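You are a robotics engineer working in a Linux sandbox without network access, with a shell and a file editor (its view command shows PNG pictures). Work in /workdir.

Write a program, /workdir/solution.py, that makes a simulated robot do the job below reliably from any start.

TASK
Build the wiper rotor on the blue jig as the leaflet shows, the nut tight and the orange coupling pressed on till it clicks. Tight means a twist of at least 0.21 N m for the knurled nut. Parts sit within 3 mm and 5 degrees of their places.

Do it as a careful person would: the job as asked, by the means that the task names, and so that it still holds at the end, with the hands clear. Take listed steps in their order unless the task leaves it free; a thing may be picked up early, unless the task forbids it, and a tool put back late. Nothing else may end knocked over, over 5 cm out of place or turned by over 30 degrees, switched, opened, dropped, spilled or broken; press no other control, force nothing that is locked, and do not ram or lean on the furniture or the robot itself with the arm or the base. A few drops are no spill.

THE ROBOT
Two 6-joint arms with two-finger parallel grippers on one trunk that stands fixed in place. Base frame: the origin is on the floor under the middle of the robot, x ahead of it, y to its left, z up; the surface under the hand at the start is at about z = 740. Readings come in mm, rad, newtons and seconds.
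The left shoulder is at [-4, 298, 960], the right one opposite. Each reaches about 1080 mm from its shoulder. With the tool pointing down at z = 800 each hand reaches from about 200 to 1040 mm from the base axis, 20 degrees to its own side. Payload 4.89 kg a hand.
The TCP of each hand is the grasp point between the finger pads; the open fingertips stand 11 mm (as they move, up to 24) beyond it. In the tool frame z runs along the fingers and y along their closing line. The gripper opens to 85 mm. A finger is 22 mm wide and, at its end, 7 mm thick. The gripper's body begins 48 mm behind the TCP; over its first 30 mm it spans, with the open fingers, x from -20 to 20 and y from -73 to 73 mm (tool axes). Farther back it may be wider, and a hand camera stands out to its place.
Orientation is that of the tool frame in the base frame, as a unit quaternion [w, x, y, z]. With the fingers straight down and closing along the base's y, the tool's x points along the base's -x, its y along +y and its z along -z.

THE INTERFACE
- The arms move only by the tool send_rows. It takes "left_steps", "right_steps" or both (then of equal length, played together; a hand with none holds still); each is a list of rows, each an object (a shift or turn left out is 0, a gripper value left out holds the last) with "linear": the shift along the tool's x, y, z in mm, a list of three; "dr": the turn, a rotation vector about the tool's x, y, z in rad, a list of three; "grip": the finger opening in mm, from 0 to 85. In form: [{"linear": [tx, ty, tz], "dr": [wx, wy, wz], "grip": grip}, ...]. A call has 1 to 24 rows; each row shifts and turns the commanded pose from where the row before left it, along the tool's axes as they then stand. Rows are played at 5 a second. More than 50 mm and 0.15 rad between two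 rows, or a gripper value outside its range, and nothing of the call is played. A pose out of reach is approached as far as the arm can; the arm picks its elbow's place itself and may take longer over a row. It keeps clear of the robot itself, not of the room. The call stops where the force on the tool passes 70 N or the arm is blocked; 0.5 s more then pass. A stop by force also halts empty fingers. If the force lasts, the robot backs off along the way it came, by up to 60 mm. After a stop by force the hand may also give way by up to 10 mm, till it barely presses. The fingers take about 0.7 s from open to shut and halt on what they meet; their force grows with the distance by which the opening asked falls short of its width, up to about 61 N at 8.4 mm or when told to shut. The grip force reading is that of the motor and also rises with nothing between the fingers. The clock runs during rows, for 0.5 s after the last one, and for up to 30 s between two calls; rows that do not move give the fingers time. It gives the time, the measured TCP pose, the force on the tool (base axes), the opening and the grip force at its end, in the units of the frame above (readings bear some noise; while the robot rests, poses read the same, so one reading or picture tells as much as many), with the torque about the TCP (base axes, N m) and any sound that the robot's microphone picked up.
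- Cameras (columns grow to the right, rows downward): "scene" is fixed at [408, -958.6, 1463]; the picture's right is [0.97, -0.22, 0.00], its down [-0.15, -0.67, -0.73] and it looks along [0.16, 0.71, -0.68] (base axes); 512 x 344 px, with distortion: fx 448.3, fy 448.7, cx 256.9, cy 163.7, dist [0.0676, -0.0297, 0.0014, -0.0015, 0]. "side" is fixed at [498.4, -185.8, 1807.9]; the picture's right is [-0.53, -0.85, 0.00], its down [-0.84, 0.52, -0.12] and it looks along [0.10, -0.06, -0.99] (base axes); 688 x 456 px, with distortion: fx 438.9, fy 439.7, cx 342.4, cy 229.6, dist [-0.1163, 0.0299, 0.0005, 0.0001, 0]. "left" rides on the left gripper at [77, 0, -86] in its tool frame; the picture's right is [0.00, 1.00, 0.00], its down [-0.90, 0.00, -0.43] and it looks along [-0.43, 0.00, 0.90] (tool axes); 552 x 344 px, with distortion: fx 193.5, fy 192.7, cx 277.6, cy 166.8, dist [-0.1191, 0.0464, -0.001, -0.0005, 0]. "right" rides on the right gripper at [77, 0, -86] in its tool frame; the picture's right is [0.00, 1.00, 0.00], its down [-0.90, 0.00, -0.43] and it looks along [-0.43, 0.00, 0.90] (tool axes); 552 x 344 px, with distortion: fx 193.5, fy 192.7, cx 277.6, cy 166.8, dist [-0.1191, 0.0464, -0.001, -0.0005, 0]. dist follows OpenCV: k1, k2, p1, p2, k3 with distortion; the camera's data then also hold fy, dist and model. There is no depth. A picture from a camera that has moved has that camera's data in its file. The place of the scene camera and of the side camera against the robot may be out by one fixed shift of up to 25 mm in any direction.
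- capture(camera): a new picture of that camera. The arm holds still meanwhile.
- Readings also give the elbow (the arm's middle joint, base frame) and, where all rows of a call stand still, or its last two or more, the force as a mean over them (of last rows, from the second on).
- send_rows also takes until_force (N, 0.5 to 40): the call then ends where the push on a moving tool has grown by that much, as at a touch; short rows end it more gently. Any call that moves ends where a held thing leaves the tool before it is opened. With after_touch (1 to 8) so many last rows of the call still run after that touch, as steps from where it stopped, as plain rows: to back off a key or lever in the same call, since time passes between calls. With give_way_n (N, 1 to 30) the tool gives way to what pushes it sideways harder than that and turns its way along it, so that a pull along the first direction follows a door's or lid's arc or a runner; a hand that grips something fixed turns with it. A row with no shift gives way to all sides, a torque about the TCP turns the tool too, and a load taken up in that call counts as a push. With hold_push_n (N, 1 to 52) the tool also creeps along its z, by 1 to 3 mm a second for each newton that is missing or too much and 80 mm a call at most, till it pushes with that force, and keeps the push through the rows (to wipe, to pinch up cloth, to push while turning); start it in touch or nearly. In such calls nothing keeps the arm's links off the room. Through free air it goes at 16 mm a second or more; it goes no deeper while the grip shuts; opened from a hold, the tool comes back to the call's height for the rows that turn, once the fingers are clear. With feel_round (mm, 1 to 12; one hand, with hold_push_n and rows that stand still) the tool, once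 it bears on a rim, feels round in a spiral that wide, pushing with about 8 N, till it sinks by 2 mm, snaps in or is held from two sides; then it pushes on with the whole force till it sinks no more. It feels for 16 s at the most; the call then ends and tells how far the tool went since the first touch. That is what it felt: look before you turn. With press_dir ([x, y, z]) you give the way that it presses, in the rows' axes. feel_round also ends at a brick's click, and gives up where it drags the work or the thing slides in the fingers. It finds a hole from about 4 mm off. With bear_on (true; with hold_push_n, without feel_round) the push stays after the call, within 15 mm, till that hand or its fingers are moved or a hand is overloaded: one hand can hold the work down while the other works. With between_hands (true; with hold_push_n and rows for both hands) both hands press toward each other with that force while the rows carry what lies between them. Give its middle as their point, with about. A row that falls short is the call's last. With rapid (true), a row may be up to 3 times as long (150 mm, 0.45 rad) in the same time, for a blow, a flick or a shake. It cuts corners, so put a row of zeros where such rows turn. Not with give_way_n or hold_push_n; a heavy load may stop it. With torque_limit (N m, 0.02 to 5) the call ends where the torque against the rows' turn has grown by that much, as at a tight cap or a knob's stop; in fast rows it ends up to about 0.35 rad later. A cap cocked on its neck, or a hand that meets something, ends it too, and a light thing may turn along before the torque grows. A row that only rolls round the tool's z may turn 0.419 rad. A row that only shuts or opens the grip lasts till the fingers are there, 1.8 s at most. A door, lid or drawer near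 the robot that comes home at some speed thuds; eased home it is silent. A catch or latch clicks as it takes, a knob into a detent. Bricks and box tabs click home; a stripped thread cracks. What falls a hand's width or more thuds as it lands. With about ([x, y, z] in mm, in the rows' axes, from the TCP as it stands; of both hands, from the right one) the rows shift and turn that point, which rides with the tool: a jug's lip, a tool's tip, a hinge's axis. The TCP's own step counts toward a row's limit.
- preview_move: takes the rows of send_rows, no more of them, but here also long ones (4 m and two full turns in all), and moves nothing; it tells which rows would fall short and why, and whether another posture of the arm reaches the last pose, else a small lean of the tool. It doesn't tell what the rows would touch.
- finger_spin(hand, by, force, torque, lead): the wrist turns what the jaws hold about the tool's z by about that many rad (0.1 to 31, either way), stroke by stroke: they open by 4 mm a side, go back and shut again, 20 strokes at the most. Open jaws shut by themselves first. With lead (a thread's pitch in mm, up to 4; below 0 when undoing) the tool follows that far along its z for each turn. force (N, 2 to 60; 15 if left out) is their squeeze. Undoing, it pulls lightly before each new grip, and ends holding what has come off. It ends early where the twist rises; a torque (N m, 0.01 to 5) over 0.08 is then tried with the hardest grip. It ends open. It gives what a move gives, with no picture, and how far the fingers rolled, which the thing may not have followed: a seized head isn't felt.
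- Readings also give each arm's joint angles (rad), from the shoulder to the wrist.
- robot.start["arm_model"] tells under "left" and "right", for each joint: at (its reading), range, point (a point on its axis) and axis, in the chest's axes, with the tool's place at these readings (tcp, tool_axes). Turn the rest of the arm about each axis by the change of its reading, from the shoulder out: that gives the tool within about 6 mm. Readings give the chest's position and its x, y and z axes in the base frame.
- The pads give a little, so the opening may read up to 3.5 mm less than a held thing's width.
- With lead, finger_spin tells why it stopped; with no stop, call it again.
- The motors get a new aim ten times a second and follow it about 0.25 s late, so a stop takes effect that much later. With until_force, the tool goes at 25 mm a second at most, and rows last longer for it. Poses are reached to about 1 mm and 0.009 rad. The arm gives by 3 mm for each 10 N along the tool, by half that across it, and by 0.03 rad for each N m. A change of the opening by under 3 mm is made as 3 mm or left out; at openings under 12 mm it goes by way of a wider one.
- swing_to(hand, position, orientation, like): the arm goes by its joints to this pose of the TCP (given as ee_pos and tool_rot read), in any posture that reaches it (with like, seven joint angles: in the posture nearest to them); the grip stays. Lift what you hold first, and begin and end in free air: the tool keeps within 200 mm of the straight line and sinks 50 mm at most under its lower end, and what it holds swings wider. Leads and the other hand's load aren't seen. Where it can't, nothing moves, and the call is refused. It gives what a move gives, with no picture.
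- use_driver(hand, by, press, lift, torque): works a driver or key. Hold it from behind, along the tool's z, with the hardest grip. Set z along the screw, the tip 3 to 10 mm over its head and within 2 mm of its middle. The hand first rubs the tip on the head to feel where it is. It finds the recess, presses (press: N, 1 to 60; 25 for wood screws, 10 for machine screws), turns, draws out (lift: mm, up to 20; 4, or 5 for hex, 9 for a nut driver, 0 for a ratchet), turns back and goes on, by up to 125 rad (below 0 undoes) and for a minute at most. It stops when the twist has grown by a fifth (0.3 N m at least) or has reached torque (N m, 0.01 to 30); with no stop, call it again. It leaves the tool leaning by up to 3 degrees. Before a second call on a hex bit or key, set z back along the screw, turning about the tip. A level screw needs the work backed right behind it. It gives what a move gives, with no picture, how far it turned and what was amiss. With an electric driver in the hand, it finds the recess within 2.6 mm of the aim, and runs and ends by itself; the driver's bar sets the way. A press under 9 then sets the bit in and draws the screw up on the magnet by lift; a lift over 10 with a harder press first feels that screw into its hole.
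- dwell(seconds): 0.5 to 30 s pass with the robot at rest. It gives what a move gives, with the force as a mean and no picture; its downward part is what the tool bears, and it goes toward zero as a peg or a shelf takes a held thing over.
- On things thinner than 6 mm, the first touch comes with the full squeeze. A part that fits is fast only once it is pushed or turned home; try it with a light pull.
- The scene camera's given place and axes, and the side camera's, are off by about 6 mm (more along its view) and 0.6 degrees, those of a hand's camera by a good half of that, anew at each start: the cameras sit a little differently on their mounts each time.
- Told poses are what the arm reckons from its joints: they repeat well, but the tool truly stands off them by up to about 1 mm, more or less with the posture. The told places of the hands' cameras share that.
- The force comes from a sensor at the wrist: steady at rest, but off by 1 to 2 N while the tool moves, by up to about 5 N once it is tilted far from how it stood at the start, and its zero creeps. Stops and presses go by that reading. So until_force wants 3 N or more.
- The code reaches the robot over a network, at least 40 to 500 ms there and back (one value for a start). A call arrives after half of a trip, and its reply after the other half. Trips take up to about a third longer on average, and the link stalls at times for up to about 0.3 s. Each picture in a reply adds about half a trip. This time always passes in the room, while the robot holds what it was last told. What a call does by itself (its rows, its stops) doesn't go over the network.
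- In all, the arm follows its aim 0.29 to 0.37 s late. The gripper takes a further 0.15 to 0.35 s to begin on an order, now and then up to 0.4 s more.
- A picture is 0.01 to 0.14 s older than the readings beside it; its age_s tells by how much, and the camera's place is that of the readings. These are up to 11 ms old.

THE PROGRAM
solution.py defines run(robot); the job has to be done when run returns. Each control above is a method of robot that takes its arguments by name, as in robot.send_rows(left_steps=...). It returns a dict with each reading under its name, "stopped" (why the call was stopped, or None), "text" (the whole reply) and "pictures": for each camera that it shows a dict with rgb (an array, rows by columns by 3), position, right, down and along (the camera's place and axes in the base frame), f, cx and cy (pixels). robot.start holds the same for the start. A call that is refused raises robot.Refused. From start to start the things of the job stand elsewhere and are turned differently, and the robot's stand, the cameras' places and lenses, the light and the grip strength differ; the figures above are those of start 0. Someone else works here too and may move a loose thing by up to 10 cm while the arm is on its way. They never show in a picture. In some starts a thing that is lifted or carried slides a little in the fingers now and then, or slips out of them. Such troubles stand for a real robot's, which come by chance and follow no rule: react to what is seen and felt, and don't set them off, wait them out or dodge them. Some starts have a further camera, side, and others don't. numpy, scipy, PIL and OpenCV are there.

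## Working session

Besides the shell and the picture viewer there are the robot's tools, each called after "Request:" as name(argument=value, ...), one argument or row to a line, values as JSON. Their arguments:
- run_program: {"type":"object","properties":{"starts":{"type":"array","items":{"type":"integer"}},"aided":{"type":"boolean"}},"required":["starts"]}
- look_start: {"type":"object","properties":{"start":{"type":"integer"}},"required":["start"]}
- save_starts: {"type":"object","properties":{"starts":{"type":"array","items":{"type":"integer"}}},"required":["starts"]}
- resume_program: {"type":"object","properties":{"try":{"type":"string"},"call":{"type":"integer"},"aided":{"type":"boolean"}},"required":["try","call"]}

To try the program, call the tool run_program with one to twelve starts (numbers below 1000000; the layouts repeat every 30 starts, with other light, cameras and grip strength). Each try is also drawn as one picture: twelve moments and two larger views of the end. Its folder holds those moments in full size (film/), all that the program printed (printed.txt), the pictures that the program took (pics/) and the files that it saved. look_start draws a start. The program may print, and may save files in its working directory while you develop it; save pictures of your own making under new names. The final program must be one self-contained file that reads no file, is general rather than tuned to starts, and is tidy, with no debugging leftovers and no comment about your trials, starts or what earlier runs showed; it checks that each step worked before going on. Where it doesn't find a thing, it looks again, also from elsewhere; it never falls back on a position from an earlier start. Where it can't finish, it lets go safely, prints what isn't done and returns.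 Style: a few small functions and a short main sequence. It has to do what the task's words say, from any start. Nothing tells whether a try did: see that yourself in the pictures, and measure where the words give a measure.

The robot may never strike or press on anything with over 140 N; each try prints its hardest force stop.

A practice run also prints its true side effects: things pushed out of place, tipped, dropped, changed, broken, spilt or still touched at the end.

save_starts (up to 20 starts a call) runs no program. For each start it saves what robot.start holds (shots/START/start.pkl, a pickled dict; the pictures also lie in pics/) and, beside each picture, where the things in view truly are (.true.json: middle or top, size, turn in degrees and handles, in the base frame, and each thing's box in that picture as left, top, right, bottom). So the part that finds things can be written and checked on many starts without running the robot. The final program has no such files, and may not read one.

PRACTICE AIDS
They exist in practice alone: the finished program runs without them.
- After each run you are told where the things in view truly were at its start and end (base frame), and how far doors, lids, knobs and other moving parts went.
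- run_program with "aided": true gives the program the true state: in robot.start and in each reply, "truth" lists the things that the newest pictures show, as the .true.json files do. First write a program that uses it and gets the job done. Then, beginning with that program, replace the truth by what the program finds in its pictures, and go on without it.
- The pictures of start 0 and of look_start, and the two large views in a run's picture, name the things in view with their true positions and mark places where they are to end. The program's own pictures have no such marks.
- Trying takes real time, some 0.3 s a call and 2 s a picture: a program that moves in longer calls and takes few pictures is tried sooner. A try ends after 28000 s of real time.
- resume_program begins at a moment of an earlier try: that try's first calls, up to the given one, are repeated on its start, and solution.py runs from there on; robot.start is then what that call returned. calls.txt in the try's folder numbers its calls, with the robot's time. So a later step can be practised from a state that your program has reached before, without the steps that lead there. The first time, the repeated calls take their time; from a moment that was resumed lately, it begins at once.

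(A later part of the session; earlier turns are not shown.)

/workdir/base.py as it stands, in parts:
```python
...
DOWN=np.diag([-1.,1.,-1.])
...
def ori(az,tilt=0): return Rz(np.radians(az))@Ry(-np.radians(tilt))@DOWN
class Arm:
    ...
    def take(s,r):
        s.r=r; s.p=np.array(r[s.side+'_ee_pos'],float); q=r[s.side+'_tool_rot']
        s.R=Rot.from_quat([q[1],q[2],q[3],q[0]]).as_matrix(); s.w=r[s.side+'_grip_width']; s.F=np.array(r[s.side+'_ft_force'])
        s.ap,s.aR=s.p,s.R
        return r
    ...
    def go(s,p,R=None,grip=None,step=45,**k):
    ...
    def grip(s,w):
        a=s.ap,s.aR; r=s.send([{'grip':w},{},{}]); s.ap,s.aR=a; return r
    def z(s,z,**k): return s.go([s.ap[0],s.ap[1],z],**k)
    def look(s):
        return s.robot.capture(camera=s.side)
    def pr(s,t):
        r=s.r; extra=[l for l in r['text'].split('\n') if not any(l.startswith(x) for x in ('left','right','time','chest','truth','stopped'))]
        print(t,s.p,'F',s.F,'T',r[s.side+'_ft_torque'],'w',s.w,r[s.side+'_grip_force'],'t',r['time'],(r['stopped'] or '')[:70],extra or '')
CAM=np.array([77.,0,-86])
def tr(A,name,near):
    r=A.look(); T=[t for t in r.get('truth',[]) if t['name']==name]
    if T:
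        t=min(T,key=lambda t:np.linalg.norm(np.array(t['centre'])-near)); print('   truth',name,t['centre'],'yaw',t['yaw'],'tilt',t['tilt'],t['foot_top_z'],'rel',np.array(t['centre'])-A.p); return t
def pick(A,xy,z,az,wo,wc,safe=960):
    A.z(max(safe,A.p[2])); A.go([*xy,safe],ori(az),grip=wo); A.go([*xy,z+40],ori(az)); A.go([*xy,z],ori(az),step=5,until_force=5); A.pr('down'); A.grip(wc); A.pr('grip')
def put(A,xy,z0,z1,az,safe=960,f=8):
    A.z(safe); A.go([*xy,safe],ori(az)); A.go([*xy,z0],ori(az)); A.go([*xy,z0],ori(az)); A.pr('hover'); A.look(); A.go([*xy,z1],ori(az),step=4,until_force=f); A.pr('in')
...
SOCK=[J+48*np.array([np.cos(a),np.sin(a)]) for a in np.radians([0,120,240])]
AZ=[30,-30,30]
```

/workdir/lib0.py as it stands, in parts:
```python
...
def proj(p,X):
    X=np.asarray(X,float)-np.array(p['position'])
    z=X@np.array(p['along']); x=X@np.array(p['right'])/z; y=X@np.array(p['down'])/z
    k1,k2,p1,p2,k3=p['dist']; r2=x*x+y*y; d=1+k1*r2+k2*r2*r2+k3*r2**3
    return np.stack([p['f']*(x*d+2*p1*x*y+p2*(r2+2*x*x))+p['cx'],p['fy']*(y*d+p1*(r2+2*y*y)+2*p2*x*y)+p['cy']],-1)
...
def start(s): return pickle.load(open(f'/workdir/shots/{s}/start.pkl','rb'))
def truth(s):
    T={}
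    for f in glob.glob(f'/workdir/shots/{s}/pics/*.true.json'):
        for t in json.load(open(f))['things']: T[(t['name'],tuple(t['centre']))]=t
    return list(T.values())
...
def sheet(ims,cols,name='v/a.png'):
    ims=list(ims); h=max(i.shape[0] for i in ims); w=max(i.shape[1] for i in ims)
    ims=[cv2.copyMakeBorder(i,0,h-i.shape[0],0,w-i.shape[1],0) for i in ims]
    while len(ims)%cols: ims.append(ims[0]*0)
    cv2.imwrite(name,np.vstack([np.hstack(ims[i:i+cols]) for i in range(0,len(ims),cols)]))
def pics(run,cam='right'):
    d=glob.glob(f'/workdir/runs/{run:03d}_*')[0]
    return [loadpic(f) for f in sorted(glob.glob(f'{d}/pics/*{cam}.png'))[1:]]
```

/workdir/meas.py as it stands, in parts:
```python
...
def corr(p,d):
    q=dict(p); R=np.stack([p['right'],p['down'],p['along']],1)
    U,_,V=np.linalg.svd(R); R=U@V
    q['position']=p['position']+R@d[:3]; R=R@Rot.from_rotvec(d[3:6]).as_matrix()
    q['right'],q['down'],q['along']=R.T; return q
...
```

Request:
run_program(
  starts=[11],
  aided=true,
)

```text
start 11: the program ran to its end; ended at 98 s after 69 calls; force stops 0; side effects: none; picture: runs/009_start11/film.png
truly, at the start (base frame, mm): rotor shaft middle [405.0, 12.0, 832.0], turned 66.0 degrees; guide rod middle [715.0, -255.0, 811.0], turned -90.0 degrees; thrust bush middle [702.0, -178.0, 746.0], turned -41.0 degrees; wiper roller middle [360.0, -311.0, 756.0], turned -67.0 degrees; wiper roller middle [615.0, -525.0, 756.0], turned 138.0 degrees; wiper roller middle [358.0, -408.0, 756.0], turned 66.0 degrees; guide rod middle [715.0, -300.0, 811.0], turned -90.0 degrees; thrust bush middle [504.0, -518.0, 746.0], turned 11.0 degrees; wiper roller middle [445.0, -263.0, 756.0], turned 23.0 degrees; wiper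 roller middle [446.0, -536.0, 756.0], turned 167.0 degrees; wiper roller middle [499.0, -577.0, 756.0], turned 154.0 degrees; guide rod middle [715.0, -345.0, 811.0], turned -90.0 degrees; thrust bush middle [629.0, -442.0, 746.0], turned 144.0 degrees; wiper roller middle [579.0, -646.0, 756.0], turned -22.0 degrees; wiper roller middle [572.0, -395.0, 756.0], turned -48.0 degrees; wiper roller middle [719.0, -464.0, 756.0], turned 119.0 degrees
truly, at the end (base frame, mm): rotor shaft middle [569.0, -289.0, 842.0], turned 30.0 degrees; guide rod middle [551.0, -258.0, 821.0], turned -120.0 degrees; thrust bush middle [702.0, -178.0, 746.0], turned -41.0 degrees; wiper roller middle [360.0, -311.0, 756.0], turned -67.0 degrees; wiper roller middle [615.0, -525.0, 756.0], turned 138.0 degrees; wiper roller middle [358.0, -408.0, 756.0], turned 66.0 degrees; guide rod middle [629.0, -301.0, 821.0], turned -61.0 degrees; thrust bush middle [504.0, -518.0, 746.0], turned 11.0 degrees; wiper roller middle [445.0, -263.0, 756.0], turned 23.0 degrees; wiper roller middle [446.0, -536.0, 756.0], turned 167.0 degrees; wiper roller middle [499.0, -577.0, 756.0], turned 154.0 degrees; guide rod middle [552.0, -341.0, 821.0], turned -60.0 degrees; thrust bush middle [629.0, -442.0, 746.0], turned 144.0 degrees; wiper roller middle [579.0, -646.0, 756.0], turned -22.0 degrees; wiper roller middle [572.0, -395.0, 756.0], turned -48.0 degrees; wiper roller middle [719.0, -464.0, 756.0], turned 119.0 degrees
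 842.0] yaw 30.0 tilt 0 [750.0, 934.0] rel [  -6.1   11.5 -158.7]
down [ 715.4 -299.   875.9] F [-0.5  0.   1.6] T [-0.04, -0.09, 0.02] w 22.0 0.1 t 37.3  
grip [ 715.4 -299.   875.9] F [-0.4 -0.2  1.5] T [-0.06, -0.09, 0.03] w 8.0 37.4 t 39.3  
lift [ 715.2 -299.1  919.6] F [-0.4  0.3 -0.4] T [-0.05, -0.07, -0.01] w 8.0 37.6 t 40.3  
   truth guide rod [715.0, -299.0, 855.0] yaw -90.0 tilt 0 [788.0, 922.0] rel [ -0.2   0.1 -64.6]
hover [ 623.4 -299.7  902.9] F [-0.1  1.   0.6] T [-0.17, -0.04, 0.01] w 8.0 37.5 t 46.6  
in [ 624.  -299.5  885.7] F [0.6 0.5 1.6] T [0.03, -0.14, 0.01] w 8.0 38.0 t 49.1 stopped in row 7 (right hand): the force on the tool changed by as muc 
   truth guide rod [624.0, -300.0, 821.0] yaw -60.0 tilt 0 [754.0, 888.0] rel [  0.   -0.5 -64.7]
   truth guide rod [629.0, -301.0, 821.0] yaw -61.0 tilt 5 [754.0, 888.0] rel [   5.1   -1.3 -153.8]
down [ 714.8 -254.5  875.5] F [-0.5  0.3  0.9] T [-0.08, -0.11, 0.02] w 22.4 0.1 t 59.4  
grip [ 714.8 -254.5  875.5] F [-0.4 -0.1  1. ] T [-0.07, -0.1, 0.02] w 8.0 38.0 t 61.4  
lift [ 714.8 -254.6  919.9] F [-0.2  0.  -0.5] T [-0.03, -0.07, -0.01] w 8.0 37.4 t 62.4  
   truth guide rod [715.0, -254.0, 855.0] yaw -90.0 tilt 0 [788.0, 922.0] rel [  0.2   0.6 -64.9]
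hover [ 551.7 -257.5  903.1] F [-0.8  0.   0.8] T [-0.03, -0.16, 0.02] w 8.0 38.0 t 68.7  
in [ 551.6 -257.9  885.9] F [0.5 0.7 0.9] T [-0.19, -0.13, 0.01] w 8.0 37.4 t 71.2 stopped in row 7 (right hand): the force on the tool changed by as muc 
   truth guide rod [551.0, -258.0, 821.0] yaw -120.0 tilt 0 [754.0, 888.0] rel [ -0.6  -0.1 -64.9]
   truth guide rod [551.0, -258.0, 821.0] yaw -120.0 tilt 0 [754.0, 888.0] rel [  -0.5    1.  -153.2]
down [ 715.4 -344.   875.3] F [-0.7  1.1  0.9] T [-0.16, -0.12, -0.02] w 22.4 0.1 t 81.6  
grip [ 715.5 -344.   875.3] F [0.4 1.  1.2] T [-0.2, 0.04, 0.0] w 8.0 38.1 t 84.0  
lift [ 715.4 -344.   919.9] F [0.4 0.6 0. ] T [-0.1, 0.03, -0.02] w 8.0 37.9 t 85.1  
   truth guide rod [715.0, -344.0, 856.0] yaw -90.0 tilt 0 [789.0, 923.0] rel [ -0.4   0.  -63.9]
hover [ 551.7 -341.1  902.8] F [-0.5  0.1 -0.4] T [-0.03, -0.07, 0.01] w 8.0 37.7 t 91.3  
in [ 552.2 -341.2  885.2] F [-0.3  0.6  1.9] T [-0.1, -0.13, 0.02] w 8.0 38.0 t 93.8 stopped in row 7 (right hand): the force on the tool changed by as muc 
   truth guide rod [552.0, -341.0, 821.0] yaw -60.0 tilt 0 [754.0, 888.0] rel [ -0.2   0.2 -64.2]
   truth guide rod [552.0, -341.0, 821.0] yaw -60.0 tilt 0 [754.0, 888.0] rel [   0.     0.4 -153.9]
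```

```bash
cd /workdir; head -7 runs/009_start11/printed.txt | cut -c1-170; python3 - <<'E'
from lib0 import *
P=pics(9)
sheet([P[i]['rgb'][::-1,::-1,::-1] for i in (0,1,2,3,4,5,6,10,14)],3)
E
```

```text
down [415.    7.5 898. ] F [-0.2  0.6  0.7] T [-0.11, -0.05, 0.03] w 35.2 0.0 t 12.9  
grip [414.9   7.4 898. ] F [-0.2 -0.2  1.5] T [-0.15, 0.07, -0.01] w 11.6 37.7 t 14.9  
lift [415.5   7.3 939.7] F [-0.8  1.1 -4.9] T [-0.18, -0.16, 0.0] w 11.6 37.1 t 15.9  
   truth rotor shaft [405.0, 13.0, 874.0] yaw 66.0 tilt 0 [782.0, 966.0] rel [-10.5   5.7 -65.7]
hover [ 575.1 -299.4  930.1] F [-0.9  0.7 -4.1] T [-0.1, -0.15, 0.02] w 11.6 37.9 t 24.3  
in [ 575.3 -299.8  908.2] F [ 0.   0.4 -4.4] T [-0.06, -0.04, 0.0] w 11.6 37.6 t 26.9 stopped in row 8 (right hand): the force on the tool changed by as muc 
   truth rotor shaft [569.0, -289.0, 842.0] yaw 30.0 tilt 0 [750.0, 934.0] rel [  -6.1   11.5 -158.7]
```

View /workdir/v/a.png

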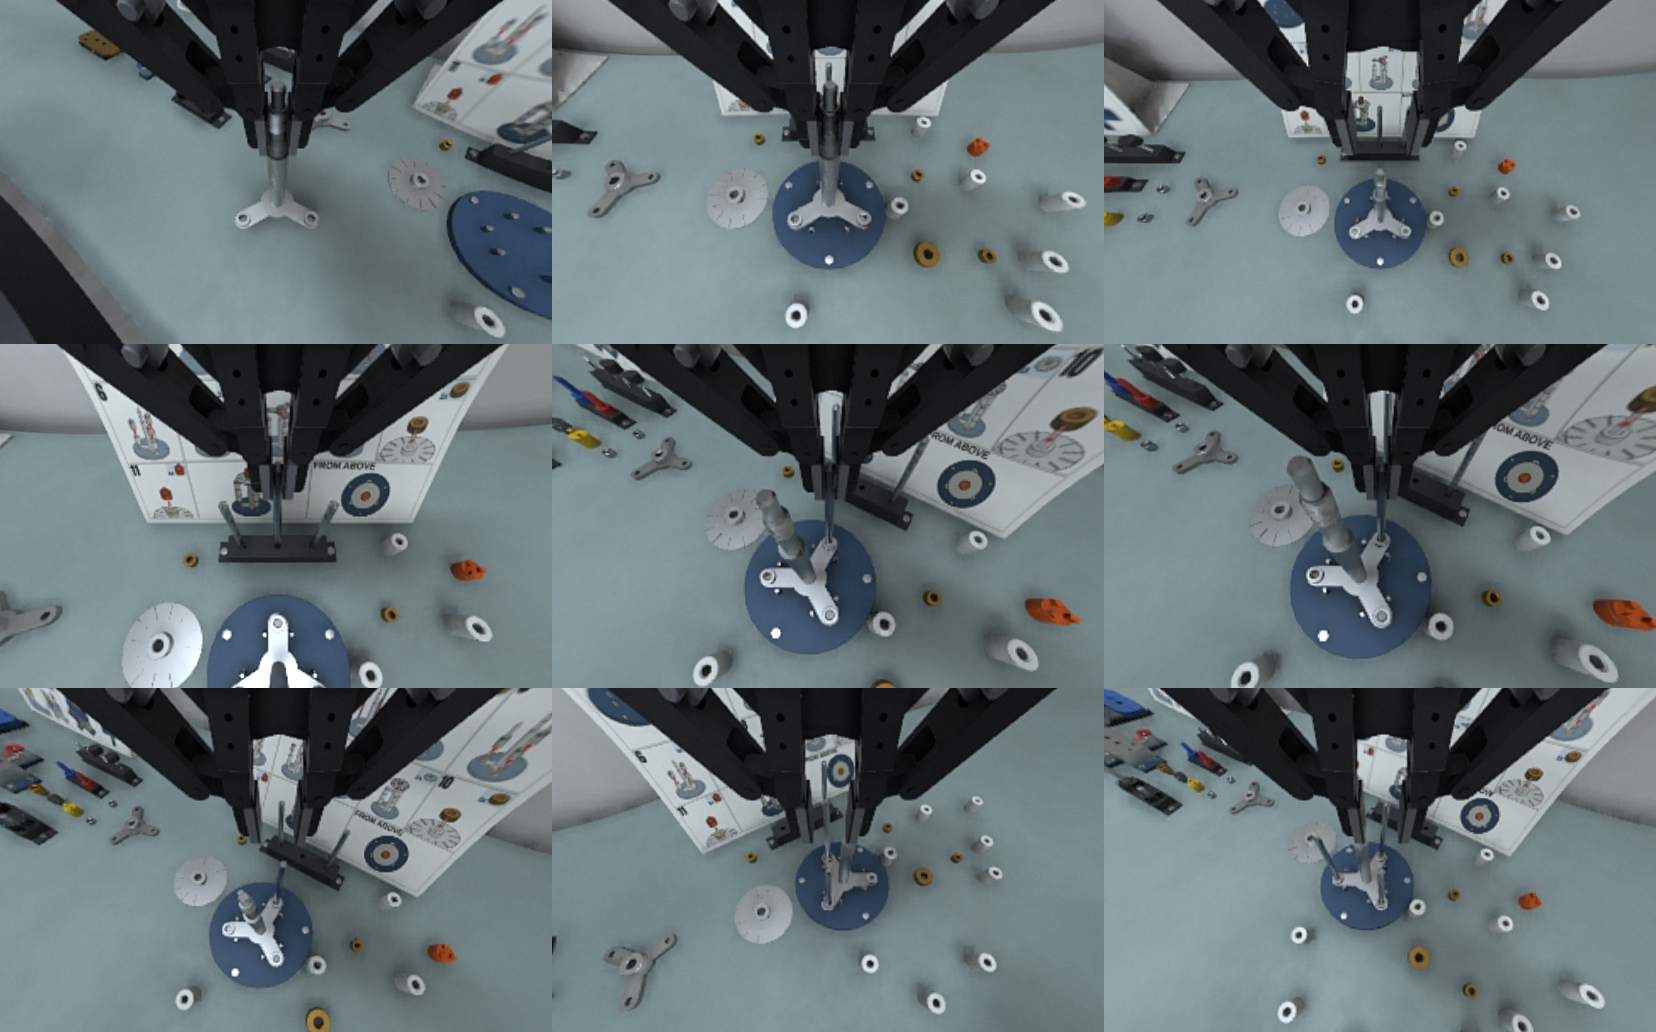

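```bash
cd /workdir
cat > body.py <<'E'
def tip(A,k):
    t=tr(A,'guide rod',[*SOCK[k],820]); return SOCK[k]+(np.array(t['centre'][:2])-SOCK[k])*2.1
def thread(A,k,zb,zend):
    # zb: TCP above part's bottom
    A.z(985); A.go([*SOCK[k],985],ori(AZ[k])); t=tip(A,k)
    A.go([*t,888+zb+6],ori(AZ[k])); A.go([*t,888+zb-10],step=4,until_force=5); A.pr('on')
    A.go([*SOCK[k],888+zb-12],step=4,until_force=8)
    A.go([*SOCK[k],zend],step=5,until_force=8); A.pr('low'); A.look()
    A.grip(A.w+10); A.z(985); tip(A,k)
def run(robot):
    A=Arm(robot,'right')
    for k,(x,y,az) in enumerate([(702,-178,0),(504,-518,90),(629,-442,0)]):
        pick(A,[x+.3,y+.4],766.5,az,32,8,985); thread(A,k,26.5,845)
    Rl=[(360,-311,0),(615,-525,0),(358,-408,0),(446,-536,-45),(499,-577,0),(579,-646,0),(572,-395,90),(719,-464,0),(445,-263,0)]
    for i,(x,y,az) in enumerate(Rl):
        A.go([x,y,985],ori(az)); A.z(880); t=tr(A,'wiper roller',[x,y,756]); x,y=t['centre'][:2]
        pick(A,[x+.3,y+.4],782,az,38,14,860); thread(A,i%3,42,845)
    robot.capture(camera='scene')
E
cat base.py body.py > solution.py
```

```text
(no output)
```

Request:
resume_program(
  try="runs/009_start11",
  call=68,
  aided=true,
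)

```text
start 11: the program ran to its end; ended at 432 s after 220 calls; force stops 0; side effects: none; picture: runs/010_start11/film.png
truly, at the start (base frame, mm): rotor shaft middle [405.0, 12.0, 832.0], turned 66.0 degrees; guide rod middle [715.0, -255.0, 811.0], turned -90.0 degrees; thrust bush middle [702.0, -178.0, 746.0], turned -41.0 degrees; wiper roller middle [360.0, -311.0, 756.0], turned -67.0 degrees; wiper roller middle [615.0, -525.0, 756.0], turned 138.0 degrees; wiper roller middle [358.0, -408.0, 756.0], turned 66.0 degrees; guide rod middle [715.0, -300.0, 811.0], turned -90.0 degrees; thrust bush middle [504.0, -518.0, 746.0], turned 11.0 degrees; wiper roller middle [445.0, -263.0, 756.0], turned 23.0 degrees; wiper roller middle [446.0, -536.0, 756.0], turned 167.0 degrees; wiper roller middle [499.0, -577.0, 756.0], turned 154.0 degrees; guide rod middle [715.0, -345.0, 811.0], turned -90.0 degrees; thrust bush middle [629.0, -442.0, 746.0], turned 144.0 degrees; wiper roller middle [579.0, -646.0, 756.0], turned -22.0 degrees; wiper roller middle [572.0, -395.0, 756.0], turned -48.0 degrees; wiper roller middle [719.0, -464.0, 756.0], turned 119.0 degrees
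truly, at the end (base frame, mm): rotor shaft middle [569.0, -289.0, 842.0], turned 30.0 degrees; guide rod middle [551.0, -258.0, 821.0], turned -120.0 degrees; thrust bush middle [623.0, -300.0, 772.0], turned -28.0 degrees; wiper roller middle [623.0, -299.0, 794.0], turned -43.0 degrees; wiper roller middle [552.0, -258.0, 794.0], turned 100.0 degrees; wiper roller middle [552.0, -341.0, 794.0], turned 100.0 degrees; guide rod middle [623.0, -299.0, 821.0], turned -61.0 degrees; thrust bush middle [551.0, -258.0, 772.0], turned -92.0 degrees; wiper roller middle [552.0, -341.0, 858.0], turned 53.0 degrees; wiper roller middle [624.0, -300.0, 826.0], turned -117.0 degrees; wiper roller middle [551.0, -258.0, 826.0], turned 124.0 degrees; guide rod middle [552.0, -341.0, 821.0], turned -60.0 degrees; thrust bush middle [552.0, -341.0, 772.0], turned 157.0 degrees; wiper roller middle [552.0, -341.0, 826.0], turned 9.0 degrees; wiper roller middle [622.0, -300.0, 858.0], turned -107.0 degrees; wiper roller middle [551.0, -258.0, 858.0], turned 89.0 degrees
  0.6] T [-0.1, -0.03, 0.0] w 23.6 33.4 t 341.7  
low [ 551.9 -340.8  852.5] F [0.6 0.9 1.6] T [-0.17, 0.03, 0.02] w 23.6 33.4 t 346.6 stopped in row 15 (right hand): the force on the tool changed by as mu 
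   truth guide rod [552.0, -341.0, 821.0] yaw -60.0 tilt 0 [754.0, 888.0] rel [   0.7   -0.4 -164.7]
   truth wiper roller [572.0, -395.0, 756.0] yaw -48.0 tilt 0 [740.0, 772.0] rel [  -0.3    0.2 -124.1]
down [ 572.9 -395.   782.1] F [-0.2  1.3  0.3] T [-0.23, -0.05, 0.01] w 38.4 0.0 t 360.8  
grip [ 572.8 -395.   782. ] F [ 0.   1.  -0.1] T [-0.18, 0.0, 0.02] w 23.2 33.9 t 362.9  
   truth guide rod [623.0, -299.0, 821.0] yaw -61.0 tilt 0 [754.0, 888.0] rel [   0.5    0.2 -164.1]
on [ 623.1 -298.3  919.5] F [-0.2  0.9  0.3] T [-0.18, -0.07, 0.01] w 23.2 33.6 t 370.5  
low [ 623.9 -299.2  883.9] F [-0.5  0.8  1.7] T [-0.16, -0.13, 0.0] w 23.2 33.5 t 374.1 stopped in row 9 (right hand): the force on the tool changed by as muc 
   truth guide rod [623.0, -299.0, 821.0] yaw -61.0 tilt 0 [754.0, 888.0] rel [   0.4    0.3 -164.2]
   truth wiper roller [719.0, -464.0, 756.0] yaw 119.0 tilt 0 [740.0, 772.0] rel [   0.     0.4 -124.5]
down [ 719.8 -463.7  781.1] F [0.  1.  0.7] T [-0.21, -0.03, -0.02] w 38.4 0.1 t 388.0  
grip [ 719.8 -463.6  781.1] F [-0.1  0.8  0.6] T [-0.18, -0.05, -0.03] w 24.0 32.5 t 390.0  
   truth guide rod [551.0, -258.0, 821.0] yaw -120.0 tilt 0 [754.0, 888.0] rel [  -0.8   -0.9 -163.1]
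on [ 550.5 -257.8  919.9] F [-0.2  0.4 -0.6] T [-0.1, -0.05, 0.03] w 24.0 31.9 t 397.1  
low [ 551.3 -258.6  883. ] F [0.3 0.7 0.8] T [-0.12, -0.01, 0.0] w 24.0 32.0 t 400.7 stopped in row 9 (right hand): the force on the tool changed by as muc 
   truth guide rod [551.0, -258.0, 821.0] yaw -120.0 tilt 0 [754.0, 888.0] rel [   0.2    0.4 -164.6]
   truth wiper roller [445.0, -263.0, 756.0] yaw 23.0 tilt 0 [740.0, 772.0] rel [   0.4    0.  -123.9]
down [ 445.4 -263.   781.9] F [0.9 0.8 0.7] T [-0.15, 0.11, 0.0] w 38.0 0.1 t 414.4  
grip [ 445.3 -263.   781.9] F [0.9 0.9 0.8] T [-0.17, 0.11, 0.0] w 23.6 32.9 t 416.8  
   truth guide rod [552.0, -341.0, 821.0] yaw -60.0 tilt 0 [754.0, 888.0] rel [   0.6    0.3 -164.3]
on [ 552.1 -340.5  919.3] F [0.  0.8 0.2] T [-0.19, -0.04, 0.0] w 23.6 33.3 t 423.6  
low [ 551.6 -341.1  884. ] F [0.6 0.5 1.9] T [-0.15, 0.0, 0.0] w 23.6 33.0 t 427.2 stopped in row 9 (right hand): the force on the tool changed by as muc 
   truth guide rod [552.0, -341.0, 821.0] yaw -60.0 tilt 0 [754.0, 888.0] rel [   0.6   -0.1 -164.2]
```

```bash
cd /workdir; grep -E "^low|guide rod" runs/010_start11/printed.txt | sed -E 's/T \[[^]]*\]//; s/ yaw [-0-9.]+//; s/rel.*//; s/stopped in.*/STOP/' | head -27; python3 - <<'E'
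from lib0 import *
P=pics(10)[-48:]
print(len(pics(10)))
P=pics(10)
n=len(P)-45
sheet([P[n+i]['rgb'][::-1,::-1,::-1] for i in (0,1,7,11,26,44)],3)
E
```

```text
   truth guide rod [629.0, -301.0, 821.0] tilt 5 [754.0, 888.0] 
low [ 623.5 -299.7  844.8] F [0.5 0.5 0.4]  w 17.6 35.3 t 118.0  
   truth guide rod [623.0, -299.0, 821.0] tilt 0 [754.0, 888.0] 
   truth guide rod [551.0, -258.0, 821.0] tilt 0 [754.0, 888.0] 
low [ 550.9 -258.   845. ] F [0.  1.  0.6]  w 17.6 34.8 t 145.1  
   truth guide rod [551.0, -258.0, 821.0] tilt 0 [754.0, 888.0] 
   truth guide rod [552.0, -341.0, 821.0] tilt 0 [754.0, 888.0] 
low [ 551.1 -341.9  844.5] F [-0.3  0.4  0.5]  w 17.6 35.4 t 169.3  
   truth guide rod [552.0, -341.0, 821.0] tilt 0 [754.0, 888.0] 
   truth guide rod [623.0, -299.0, 821.0] tilt 0 [754.0, 888.0] 
low [ 623.6 -299.1  845.6] F [0.1 0.7 0.7]  w 23.6 33.5 t 198.7  
   truth guide rod [623.0, -299.0, 821.0] tilt 0 [754.0, 888.0] 
   truth guide rod [551.0, -258.0, 821.0] tilt 0 [754.0, 888.0] 
low [ 551.4 -258.1  845.1] F [-0.1 -0.1  0.7]  w 23.2 33.4 t 227.3  
   truth guide rod [551.0, -258.0, 821.0] tilt 0 [754.0, 888.0] 
   truth guide rod [552.0, -341.0, 821.0] tilt 0 [754.0, 888.0] 
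low [ 551.4 -341.2  844.7] F [-0.4  0.6  0.7]  w 23.6 31.8 t 255.2  
   truth guide rod [552.0, -341.0, 821.0] tilt 0 [754.0, 888.0] 
   truth guide rod [623.0, -299.0, 821.0] tilt 0 [754.0, 888.0] 
low [ 623.6 -299.6  851.5] F [0.3 1.6 1.6]  w 24.0 34.2 t 285.1 STOP
   truth guide rod [623.0, -299.0, 821.0] tilt 0 [754.0, 888.0] 
   truth guide rod [551.0, -258.0, 821.0] tilt 0 [754.0, 888.0] 
low [ 551.6 -258.2  851.9] F [0.  1.  2.1]  w 24.0 34.0 t 313.9 STOP
   truth guide rod [551.0, -258.0, 821.0] tilt 0 [754.0, 888.0] 
   truth guide rod [552.0, -341.0, 821.0] tilt 0 [754.0, 888.0] 
low [ 551.9 -340.8  852.5] F [0.6 0.9 1.6]  w 23.6 33.4 t 346.6 STOP
   truth guide rod [552.0, -341.0, 821.0] tilt 0 [754.0, 888.0] 
45
```

View /workdir/v/a.png

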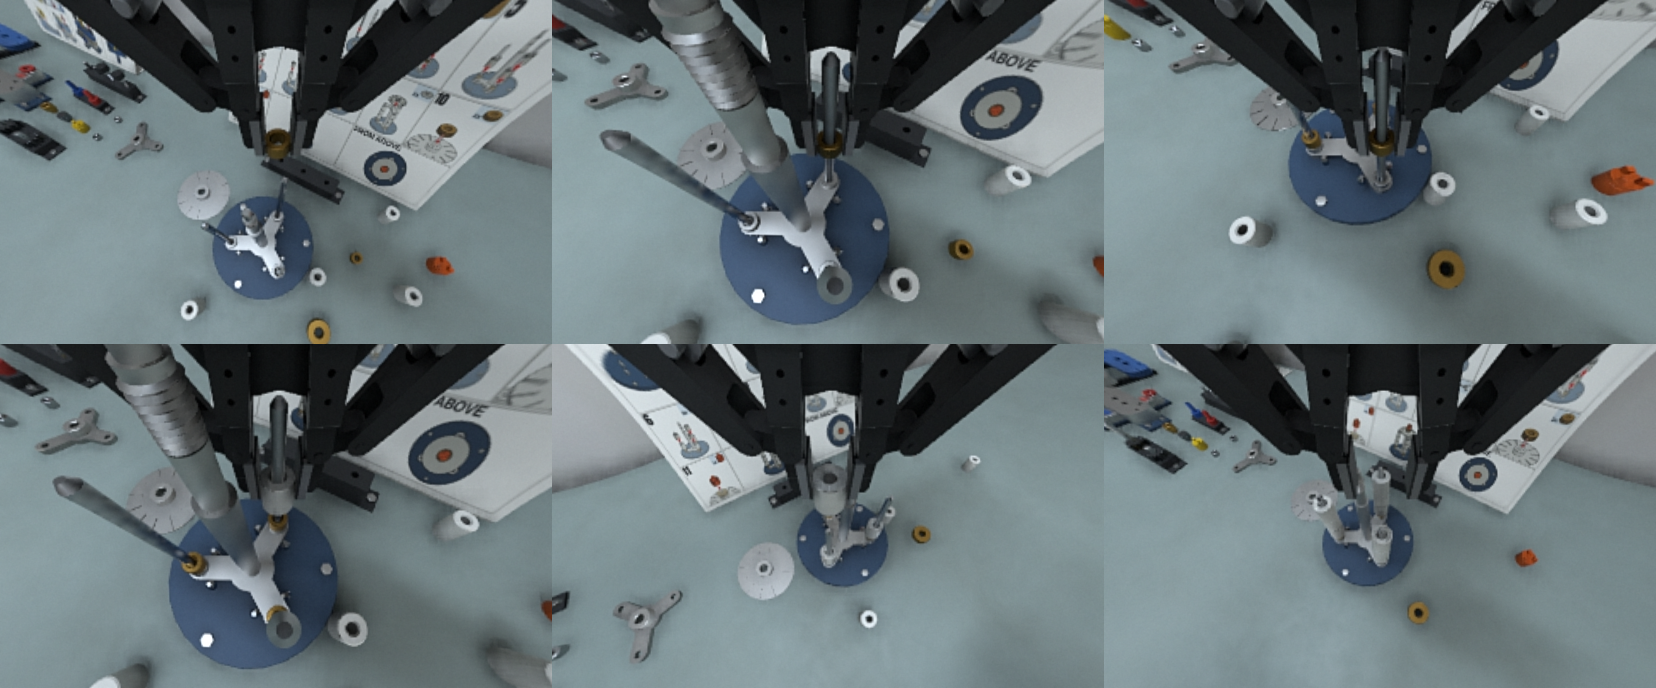

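```bash
cd /workdir
cat > body.py <<'E'
def run(robot):
    A=Arm(robot,'right')
    pick(A,[616.6,47],773.5,43.7,44,18,985); put(A,J,975,900,0,985); A.look(); A.grip(44); A.z(985); A.look()
    pick(A,[595.1,-156.8],769,0,44,18,985); put(A,J,970,900,0,985); A.look(); A.grip(44); A.z(985); A.look()
    pick(A,[509.4,-431.3],765.5,0,46,22,985); put(A,J,966,900,0,985); A.look()
    for i in range(3):
        A.take(robot.finger_spin(hand='right',by=12,force=15,torque=0.3,lead=1.75)); A.pr('spin'); A.look()
E
cat base.py body.py > solution.py
```

```text
(no output)
```

Request:
resume_program(
  try="runs/010_start11",
  call=218,
  aided=true,
)

```text
start 11: the program ran to its end; ended at 552 s after 48 calls; force stops 0; side effects: none; picture: runs/011_start11/film.png
truly, at the start (base frame, mm): rotor shaft middle [405.0, 12.0, 832.0], turned 66.0 degrees; guide rod middle [715.0, -255.0, 811.0], turned -90.0 degrees; thrust bush middle [702.0, -178.0, 746.0], turned -41.0 degrees; wiper roller middle [360.0, -311.0, 756.0], turned -67.0 degrees; wiper roller middle [615.0, -525.0, 756.0], turned 138.0 degrees; wiper roller middle [358.0, -408.0, 756.0], turned 66.0 degrees; guide rod middle [715.0, -300.0, 811.0], turned -90.0 degrees; thrust bush middle [504.0, -518.0, 746.0], turned 11.0 degrees; wiper roller middle [445.0, -263.0, 756.0], turned 23.0 degrees; wiper roller middle [446.0, -536.0, 756.0], turned 167.0 degrees; wiper roller middle [499.0, -577.0, 756.0], turned 154.0 degrees; guide rod middle [715.0, -345.0, 811.0], turned -90.0 degrees; thrust bush middle [629.0, -442.0, 746.0], turned 144.0 degrees; wiper roller middle [579.0, -646.0, 756.0], turned -22.0 degrees; wiper roller middle [572.0, -395.0, 756.0], turned -48.0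 degrees; wiper roller middle [719.0, -464.0, 756.0], turned 119.0 degrees
truly, at the end (base frame, mm): rotor shaft middle [569.0, -289.0, 842.0], turned 30.0 degrees; guide rod middle [551.0, -258.0, 821.0], turned -120.0 degrees; thrust bush middle [623.0, -300.0, 772.0], turned -28.0 degrees; wiper roller middle [623.0, -299.0, 794.0], turned -43.0 degrees; wiper roller middle [552.0, -258.0, 794.0], turned 100.0 degrees; wiper roller middle [552.0, -340.0, 794.0], turned 100.0 degrees; guide rod middle [623.0, -299.0, 821.0], turned -62.0 degrees; thrust bush middle [551.0, -258.0, 772.0], turned -93.0 degrees; wiper roller middle [445.0, -263.0, 756.0], turned 23.0 degrees; wiper roller middle [624.0, -300.0, 826.0], turned -117.0 degrees; wiper roller middle [551.0, -258.0, 826.0], turned 124.0 degrees; guide rod middle [552.0, -341.0, 821.0], turned -60.0 degrees; wiper roller middle [579.0, -646.0, 756.0], turned -22.0 degrees; wiper roller middle [572.0, -395.0, 756.0], turned -48.0 degrees; wiper roller middle [719.0, -464.0, 756.0], turned 119.0 degrees; top spider middle [569.0, -289.0, 885.0], turned 30.0 degrees
down [616.   47.4 772.9] F [0.3 0.2 0. ] T [-0.09, 0.02, 0.02] w 43.6 0.0 t 342.3  
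grip [616.   47.4 773. ] F [-0.7  0.4  1.4] T [-0.06, 0.13, 0.06] w 30.0 37.7 t 344.4  
hover [ 574.7 -299.8  974.7] F [ 0.3  0.5 -1.8] T [-0.13, 0.03, 0.01] w 30.0 38.1 t 350.7  
in [ 575.  -299.7  908.8] F [-0.1  1.1 -1.4] T [-0.21, -0.09, 0.0] w 30.0 37.9 t 355.7 stopped in row 19 (right hand): the force on the tool changed by as mu 
down [ 595.3 -156.5  768.9] F [-0.5  0.5  0.6] T [-0.13, -0.1, -0.01] w 44.4 0.0 t 366.7  
grip [ 595.3 -156.6  768.9] F [-0.3  0.8  0.6] T [-0.17, -0.12, 0.01] w 28.0 33.5 t 368.7  
hover [ 575.6 -299.5  970.1] F [ 0.4  1.1 -1.1] T [-0.21, 0.05, 0.0] w 28.0 33.7 t 374.2  
in [ 576.1 -299.7  922.9] F [0.2 0.4 0.7] T [-0.15, -0.04, 0.03] w 28.0 33.2 t 378.3 stopped in row 15 (right hand): the force on the tool changed by as mu 
down [ 509.3 -431.7  765.4] F [0.4 0.5 0.7] T [-0.13, 0.02, 0.01] w 47.2 0.0 t 388.9  
grip [ 509.3 -431.6  765.4] F [0.3 0.8 0.9] T [-0.17, 0.0, 0.01] w 32.0 32.8 t 390.9  
hover [ 574.9 -299.4  966.1] F [ 0.2  0.9 -0.7] T [-0.17, 0.0, 0.01] w 32.0 33.3 t 398.2  
in [ 575.8 -299.5  943.2] F [-0.6  1.   0.8] T [-0.18, -0.07, 0.01] w 32.0 32.7 t 400.9 stopped in row 8 (right hand): the force on the tool changed by as muc 
spin [ 574.9 -300.1  940.8] F [ 0.1  1.4 -0.2] T [-0.25, -0.02, 0.01] w 48.0 0.0 t 444.9  ['fingers rolled: 12.008', 'strokes: 5']
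spin [ 575.2 -299.7  938.4] F [0.5 0.7 0.2] T [-0.16, 0.03, 0.01] w 48.0 0.0 t 498.2  ['fingers rolled: 12.008', 'strokes: 5']
spin [ 575.5 -299.8  936.3] F [-0.3  0.   0.6] T [-0.06, -0.05, -0.02] w 48.0 0.1 t 551.4  ['fingers rolled: 12.008', 'strokes: 5']
```

```bash
cd /workdir; tail -2 runs/011_start11/calls.txt; tail -2 runs/010_start11/calls.txt; cat > body.py <<'E'
def run(robot):
    A=Arm(robot,'right')
    for i in range(4):
        A.take(robot.finger_spin(hand='right',by=20,force=15,torque=0.3,lead=2.5)); A.pr('spin'); A.look()
        if A.r['stopped'] or 'twist' in A.r['text']: break
    print(A.r['text'][-600:]); print(A.r.keys())
    A.z(985)
    pick(A,[682,-562.6],768,0,40,16,985); put(A,J,970,900,0,985); A.look()
    for f in (15,25,35,40):
        A.z(A.p[2]-15,step=2,until_force=f); A.pr('press'); A.look()
    A.grip(40); A.z(985); A.look(); robot.capture(camera='scene')
E
cat base.py body.py > solution.py
```

```text
265 551.4 s finger_spin
266 551.6 s capture
287 431.0 s capture
288 431.3 s capture
```

Request:
resume_program(
  try="runs/011_start11",
  call=265,
  aided=true,
)

```text
start 11: the program ran to its end; ended at 612 s after 27 calls; force stops 1, the hardest at 75 N; side effects: none; picture: runs/012_start11/film.png
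truly, at the start (base frame, mm): rotor shaft middle [405.0, 12.0, 832.0], turned 66.0 degrees; guide rod middle [715.0, -255.0, 811.0], turned -90.0 degrees; thrust bush middle [702.0, -178.0, 746.0], turned -41.0 degrees; wiper roller middle [360.0, -311.0, 756.0], turned -67.0 degrees; wiper roller middle [615.0, -525.0, 756.0], turned 138.0 degrees; wiper roller middle [358.0, -408.0, 756.0], turned 66.0 degrees; guide rod middle [715.0, -300.0, 811.0], turned -90.0 degrees; thrust bush middle [504.0, -518.0, 746.0], turned 11.0 degrees; wiper roller middle [445.0, -263.0, 756.0], turned 23.0 degrees; wiper roller middle [446.0, -536.0, 756.0], turned 167.0 degrees; wiper roller middle [499.0, -577.0, 756.0], turned 154.0 degrees; guide rod middle [715.0, -345.0, 811.0], turned -90.0 degrees; thrust bush middle [629.0, -442.0, 746.0], turned 144.0 degrees; wiper roller middle [579.0, -646.0, 756.0], turned -22.0 degrees; wiper roller middle [572.0, -395.0, 756.0], turned -48.0 degrees; wiper roller middle [719.0, -464.0, 756.0], turned 119.0 degrees
truly, at the end (base frame, mm): rotor shaft middle [569.0, -289.0, 842.0], turned 29.0 degrees; guide rod middle [552.0, -258.0, 821.0], turned -121.0 degrees; wiper roller middle [623.0, -300.0, 794.0], turned -44.0 degrees; wiper roller middle [552.0, -258.0, 794.0], turned 99.0 degrees; wiper roller middle [551.0, -340.0, 794.0], turned 99.0 degrees; guide rod middle [623.0, -300.0, 821.0], turned -63.0 degrees; wiper roller middle [445.0, -263.0, 756.0], turned 23.0 degrees; wiper roller middle [623.0, -301.0, 826.0], turned -118.0 degrees; wiper roller middle [552.0, -258.0, 826.0], turned 123.0 degrees; guide rod middle [551.0, -341.0, 821.0], turned -61.0 degrees; wiper roller middle [579.0, -646.0, 756.0],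 turned -22.0 degrees; wiper roller middle [572.0, -395.0, 756.0], turned -48.0 degrees; wiper roller middle [719.0, -464.0, 756.0], turned 119.0 degrees; top spider middle [569.0, -289.0, 885.0], turned 29.0 degrees; distributor disc middle [576.0, -300.0, 900.0], turned -66.0 degrees; knurled nut middle [575.0, -300.0, 913.0], turned -18.0 degrees
spin [ 575.2 -299.4  936.3] F [-0.7  0.7  0.4] T [-0.15, -0.13, -0.01] w 48.4 0.0 t 577.8 the twist at the wrist rose to the torque asked for ['fingers rolled: 1.815', 'strokes: 3']
 1.829, 1.663, 1.571, -0.375]
left_elbow: [-2.0, 387.9, 1379.1]
right_ee_pos: [575.2, -299.4, 936.3]
right_tool_rot: [0.01, -0.214, 0.977, -0.003]
right_ft_force: [-0.7, 0.7, 0.4]
right_mean force: [-0.68, 0.73, 0.61]
right_ft_torque: [-0.15, -0.13, -0.01]
right_grip_width: 48.4
right_grip_force: 0.0
right_joint angles: [-0.026, 0.169, 0.0, 1.944, 2.135, 1.573, -0.456]
right_elbow: [132.0, -414.9, 1379.1]
chest position: [0.1, 0.2, 960.0]
chest axes: [[1.0, 0.0, 0.0], [0.0, 1.0, 0.0], [0.0, 0.0, 1.0]]
fingers rolled: 1.815
strokes: 3
stopped: the twist at the wrist rose to the torque asked for
dict_keys(['stopped', 'text', 'time', 'left_ee_pos', 'left_tool_rot', 'left_ft_force', 'left_mean force', 'left_ft_torque', 'left_grip_width', 'left_grip_force', 'left_joint angles', 'left_elbow', 'right_ee_pos', 'right_tool_rot', 'right_ft_force', 'right_mean force', 'right_ft_torque', 'right_grip_width', 'right_grip_force', 'right_joint angles', 'right_elbow', 'chest position', 'chest axes', 'fingers rolled', 'strokes', 'truth', 'pictures'])
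down [ 682.3 -562.7  767.8] F [-0.2  1.1  0.2] T [-0.18, -0.07, 0.01] w 40.4 0.1 t 586.7  
grip [ 682.3 -562.7  767.9] F [-0.3  1.   0.3] T [-0.15, -0.11, 0.01] w 25.6 31.7 t 588.8  
hover [ 575.  -300.7  970. ] F [-0.4  0.5  0.5] T [-0.13, -0.1, -0.02] w 25.6 30.9 t 594.9  
in [ 575.3 -299.6  952.5] F [-0.1  0.5 -1.1] T [-0.07, -0.12, -0.01] w 25.6 31.8 t 597.3 stopped in row 7 (right hand): the force on the tool changed by as muc 
press [ 575.4 -299.6  952. ] F [ 0.3  0.9 -1.4] T [-0.16, -0.16, -0.02] w 25.6 31.3 t 599.6 stopped in row 6 (right hand): the force on the tool changed by as muc 
press [ 575.7 -299.8  946.9] F [-3.9  1.1 21.9] T [-0.15, -0.11, -0.01] w 25.6 31.8 t 602.3  ['heard: snap']
press [ 576.  -299.8  942.4] F [-8.   0.4 47.4] T [-0.19, 0.2, 0.02] w 25.6 31.5 t 605.1  
press [ 576.1 -299.9  942.5] F [-4.3  0.4  2.2] T [-0.1, 0.06, -0.01] w 25.6 30.9 t 607.5 stopped in row 7 (right hand): the force on the tool passed its limit  ['stops so far: 1, the hardest at 75 N']
```

```bash
cd /workdir
python3 - <<'E'
from meas import *
d=np.load('cal11.npy')
for i,p in enumerate(pics(7)):
    p=corr(p,d); o=[]
    for c in [(445,-263),(364,-268)]:
        u=proj(p,np.array([[c[0]+8,c[1],772],[c[0]-8,c[1],772]])).astype(int)
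        o.append([int(p['rgb'][v,x].mean()) if 0<=v<344 and 0<=x<552 else -1 for x,v in u])
    print(i,p['position'],o)
# colour statistics
S={}
for s in range(30):
    st=start(s)
    for cam in ('left','right'):
        p=st['pictures'][cam]; lg=np.log(p['rgb'].astype(np.float32)+6); f=np.dstack([lg.mean(2),lg[...,0]-lg[...,1],lg[...,2]-lg[...,1]])
        t=np.median(f[60:190,100:450].reshape(-1,3),0); S.setdefault('table',[]).append(t); f-=t
        S.setdefault('noise',[]).append(np.median(abs(np.diff(f[60:190,100:450],axis=1)),(0,1)))
        for T in truth(s):
            u=proj(p,np.array([*T['centre'][:2],T['foot_top_z'][1]])).astype(int)
            if 5<u[1]<190 and 5<u[0]<545:
                w=f[u[1]-4:u[1]+5,u[0]-4:u[0]+5].reshape(-1,3)
                if 'roller' in T['name']: S.setdefault('roller',[]).append(w[np.argsort(w[:,0])[-12:]].mean(0))
                if 'bush' in T['name']: S.setdefault('bush',[]).append(w[np.argsort(w[:,2])[:12]].mean(0))
        r=[T['centre'] for T in truth(s) if 'rod' in T['name']]; u=proj(p,np.array([r[0][0]-140,np.mean(r,0)[1],750])).astype(int)
        if 5<u[1]<190 and 5<u[0]<545: S.setdefault('jig',[]).append(f[u[1]-2:u[1]+3,u[0]-2:u[0]+3].mean((0,1)))
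np.set_printoptions(precision=2,suppress=True)
for k,v in S.items(): print(k,len(v),*np.percentile(v,[1,50,99],axis=0))
E
```

```text
0 [ 502.70787205 -298.70448708 1043.42116532] [[221, 227], [-1, -1]]
1 [ 529.45561684 -395.24868543 1042.43047726] [[230, 228], [144, 142]]
2 [ 566.20596922 -303.06786905 1043.51074292] [[170, 178], [140, 138]]
3 [ 566.00948816 -301.34826929  902.63042703] [[122, 113], [24, 26]]
4 [ 562.63634436 -301.13656825  903.42106953] [[139, 139], [-1, -1]]
5 [ 533.01178845 -297.89889443  902.62124712] [[-1, -1], [-1, -1]]
6 [ 565.29870143 -297.1462582   902.31292304] [[-1, -1], [-1, -1]]
7 [ 567.08328748 -298.25209266  902.53028289] [[140, 138], [215, 201]]
8 [ 618.40155851 -211.24036281 1042.40661249] [[144, 143], [208, 216]]
9 [ 566.21916869 -297.66914662 1043.13610364] [[146, -1], [-1, -1]]
10 [ 411.4167339  -297.78953514  981.11963741] [[134, 133], [-1, -1]]
11 [ 614.72667203 -298.29534076 1003.61330349] [[123, 121], [-1, -1]]
12 [ 563.1942431  -452.88693113  981.51734973] [[144, 146], [217, 197]]
13 [ 563.50866283 -250.24888937 1003.62722685] [[135, 135], [212, 195]]
table 60 [ 4.67 -0.13 -0.15] [ 4.9  -0.05 -0.05] [5.26 0.06 0.03]
noise 60 [0. 0. 0.] [0.01 0.01 0.01] [0.02 0.01 0.01]
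roller 278 [ 0.24 -0.   -0.01] [0.42 0.07 0.01] [0.64 0.09 0.05]
bush 102 [-1.81  0.18 -1.45] [-0.89  0.34 -0.75] [-0.32  0.5  -0.3 ]
jig 36 [-0.62 -0.21  0.24] [-0.48 -0.18  0.27] [-0.3  -0.12  0.28]
```

```bash
cd /workdir
cat > body.py <<'E'
def run(robot):
    L=Arm(robot,'left'); A=Arm(robot,'right')
    L.go([560,300,1150],DOWN); A.go([520,-300,1060],DOWN,grip=36); A.go([520,-200,1060])
    R=ori(-90,64.5); L.go(np.array([520,120,1160])-R@CAM,R); L.look(); A.pr('A')
    A.go([520,-200,1060],ori(90)); L.look(); A.pr('A')
    A.go([520,-200,1060],ori(-90)); L.look(); A.pr('A')
E
cat base.py body.py > solution.py
```

```text
(no output)
```

Request:
run_program(
  starts=[9],
)

```text
start 9: the program ran to its end; ended at 18 s after 9 calls; force stops 0; side effects: none; picture: runs/013_start9/film.png
truly, at the start (base frame, mm): rotor shaft middle [567.0, -50.0, 832.0], turned 124.0 degrees; guide rod middle [815.0, -155.0, 811.0], turned -90.0 degrees; thrust bush middle [767.0, -198.0, 746.0], turned 120.0 degrees; wiper roller middle [742.0, -348.0, 756.0], turned 11.0 degrees; wiper roller middle [681.0, -364.0, 756.0], turned 109.0 degrees; wiper roller middle [622.0, -351.0, 756.0], turned -63.0 degrees; guide rod middle [815.0, -200.0, 811.0], turned -90.0 degrees; thrust bush middle [650.0, -295.0, 746.0], turned 132.0 degrees; wiper roller middle [754.0, -476.0, 756.0], turned -106.0 degrees; wiper roller middle [847.0, -579.0, 756.0], turned 167.0 degrees; wiper roller middle [731.0, -300.0, 756.0], turned -18.0 degrees; guide rod middle [815.0, -245.0, 811.0], turned -90.0 degrees; thrust bush middle [640.0, -424.0, 746.0], turned 37.0 degrees; wiper roller middle [823.0, -358.0, 756.0], turned 124.0 degrees; wiper roller middle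 [642.0, -546.0, 756.0], turned 122.0 degrees; wiper roller middle [583.0, -537.0, 756.0], turned 111.0 degrees
truly, at the end (base frame, mm): rotor shaft middle [567.0, -50.0, 832.0], turned 124.0 degrees; guide rod middle [815.0, -155.0, 811.0], turned -90.0 degrees; thrust bush middle [767.0, -198.0, 746.0], turned 120.0 degrees; wiper roller middle [742.0, -348.0, 756.0], turned 11.0 degrees; wiper roller middle [681.0, -364.0, 756.0], turned 109.0 degrees; wiper roller middle [622.0, -351.0, 756.0], turned -63.0 degrees; guide rod middle [815.0, -200.0, 811.0], turned -90.0 degrees; thrust bush middle [650.0, -295.0, 746.0], turned 132.0 degrees; wiper roller middle [754.0, -476.0, 756.0], turned -106.0 degrees; wiper roller middle [847.0, -579.0, 756.0], turned 167.0 degrees; wiper roller middle [731.0, -300.0, 756.0], turned -18.0 degrees; guide rod middle [815.0, -245.0, 811.0], turned -90.0 degrees; thrust bush middle [640.0, -424.0, 746.0], turned 37.0 degrees; wiper roller middle [823.0, -358.0, 756.0], turned 124.0 degrees; wiper roller middle [642.0, -546.0, 756.0], turned 122.0 degrees; wiper roller middle [583.0, -537.0, 756.0], turned 111.0 degrees
A [ 519.6 -199.1 1060.5] F [-0.3 -0.6 -0.2] T [0.12, -0.05, 0.02] w 36.4 0.0 t 5.2  
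A [ 520.  -200.  1060.7] F [-0.1 -0.1 -0.2] T [0.03, 0.0, 0.01] w 36.4 0.1 t 12.3  
A [ 520.1 -200.  1060.3] F [-0.3  0.4  0.1] T [-0.02, -0.04, -0.01] w 36.4 0.1 t 18.0
```

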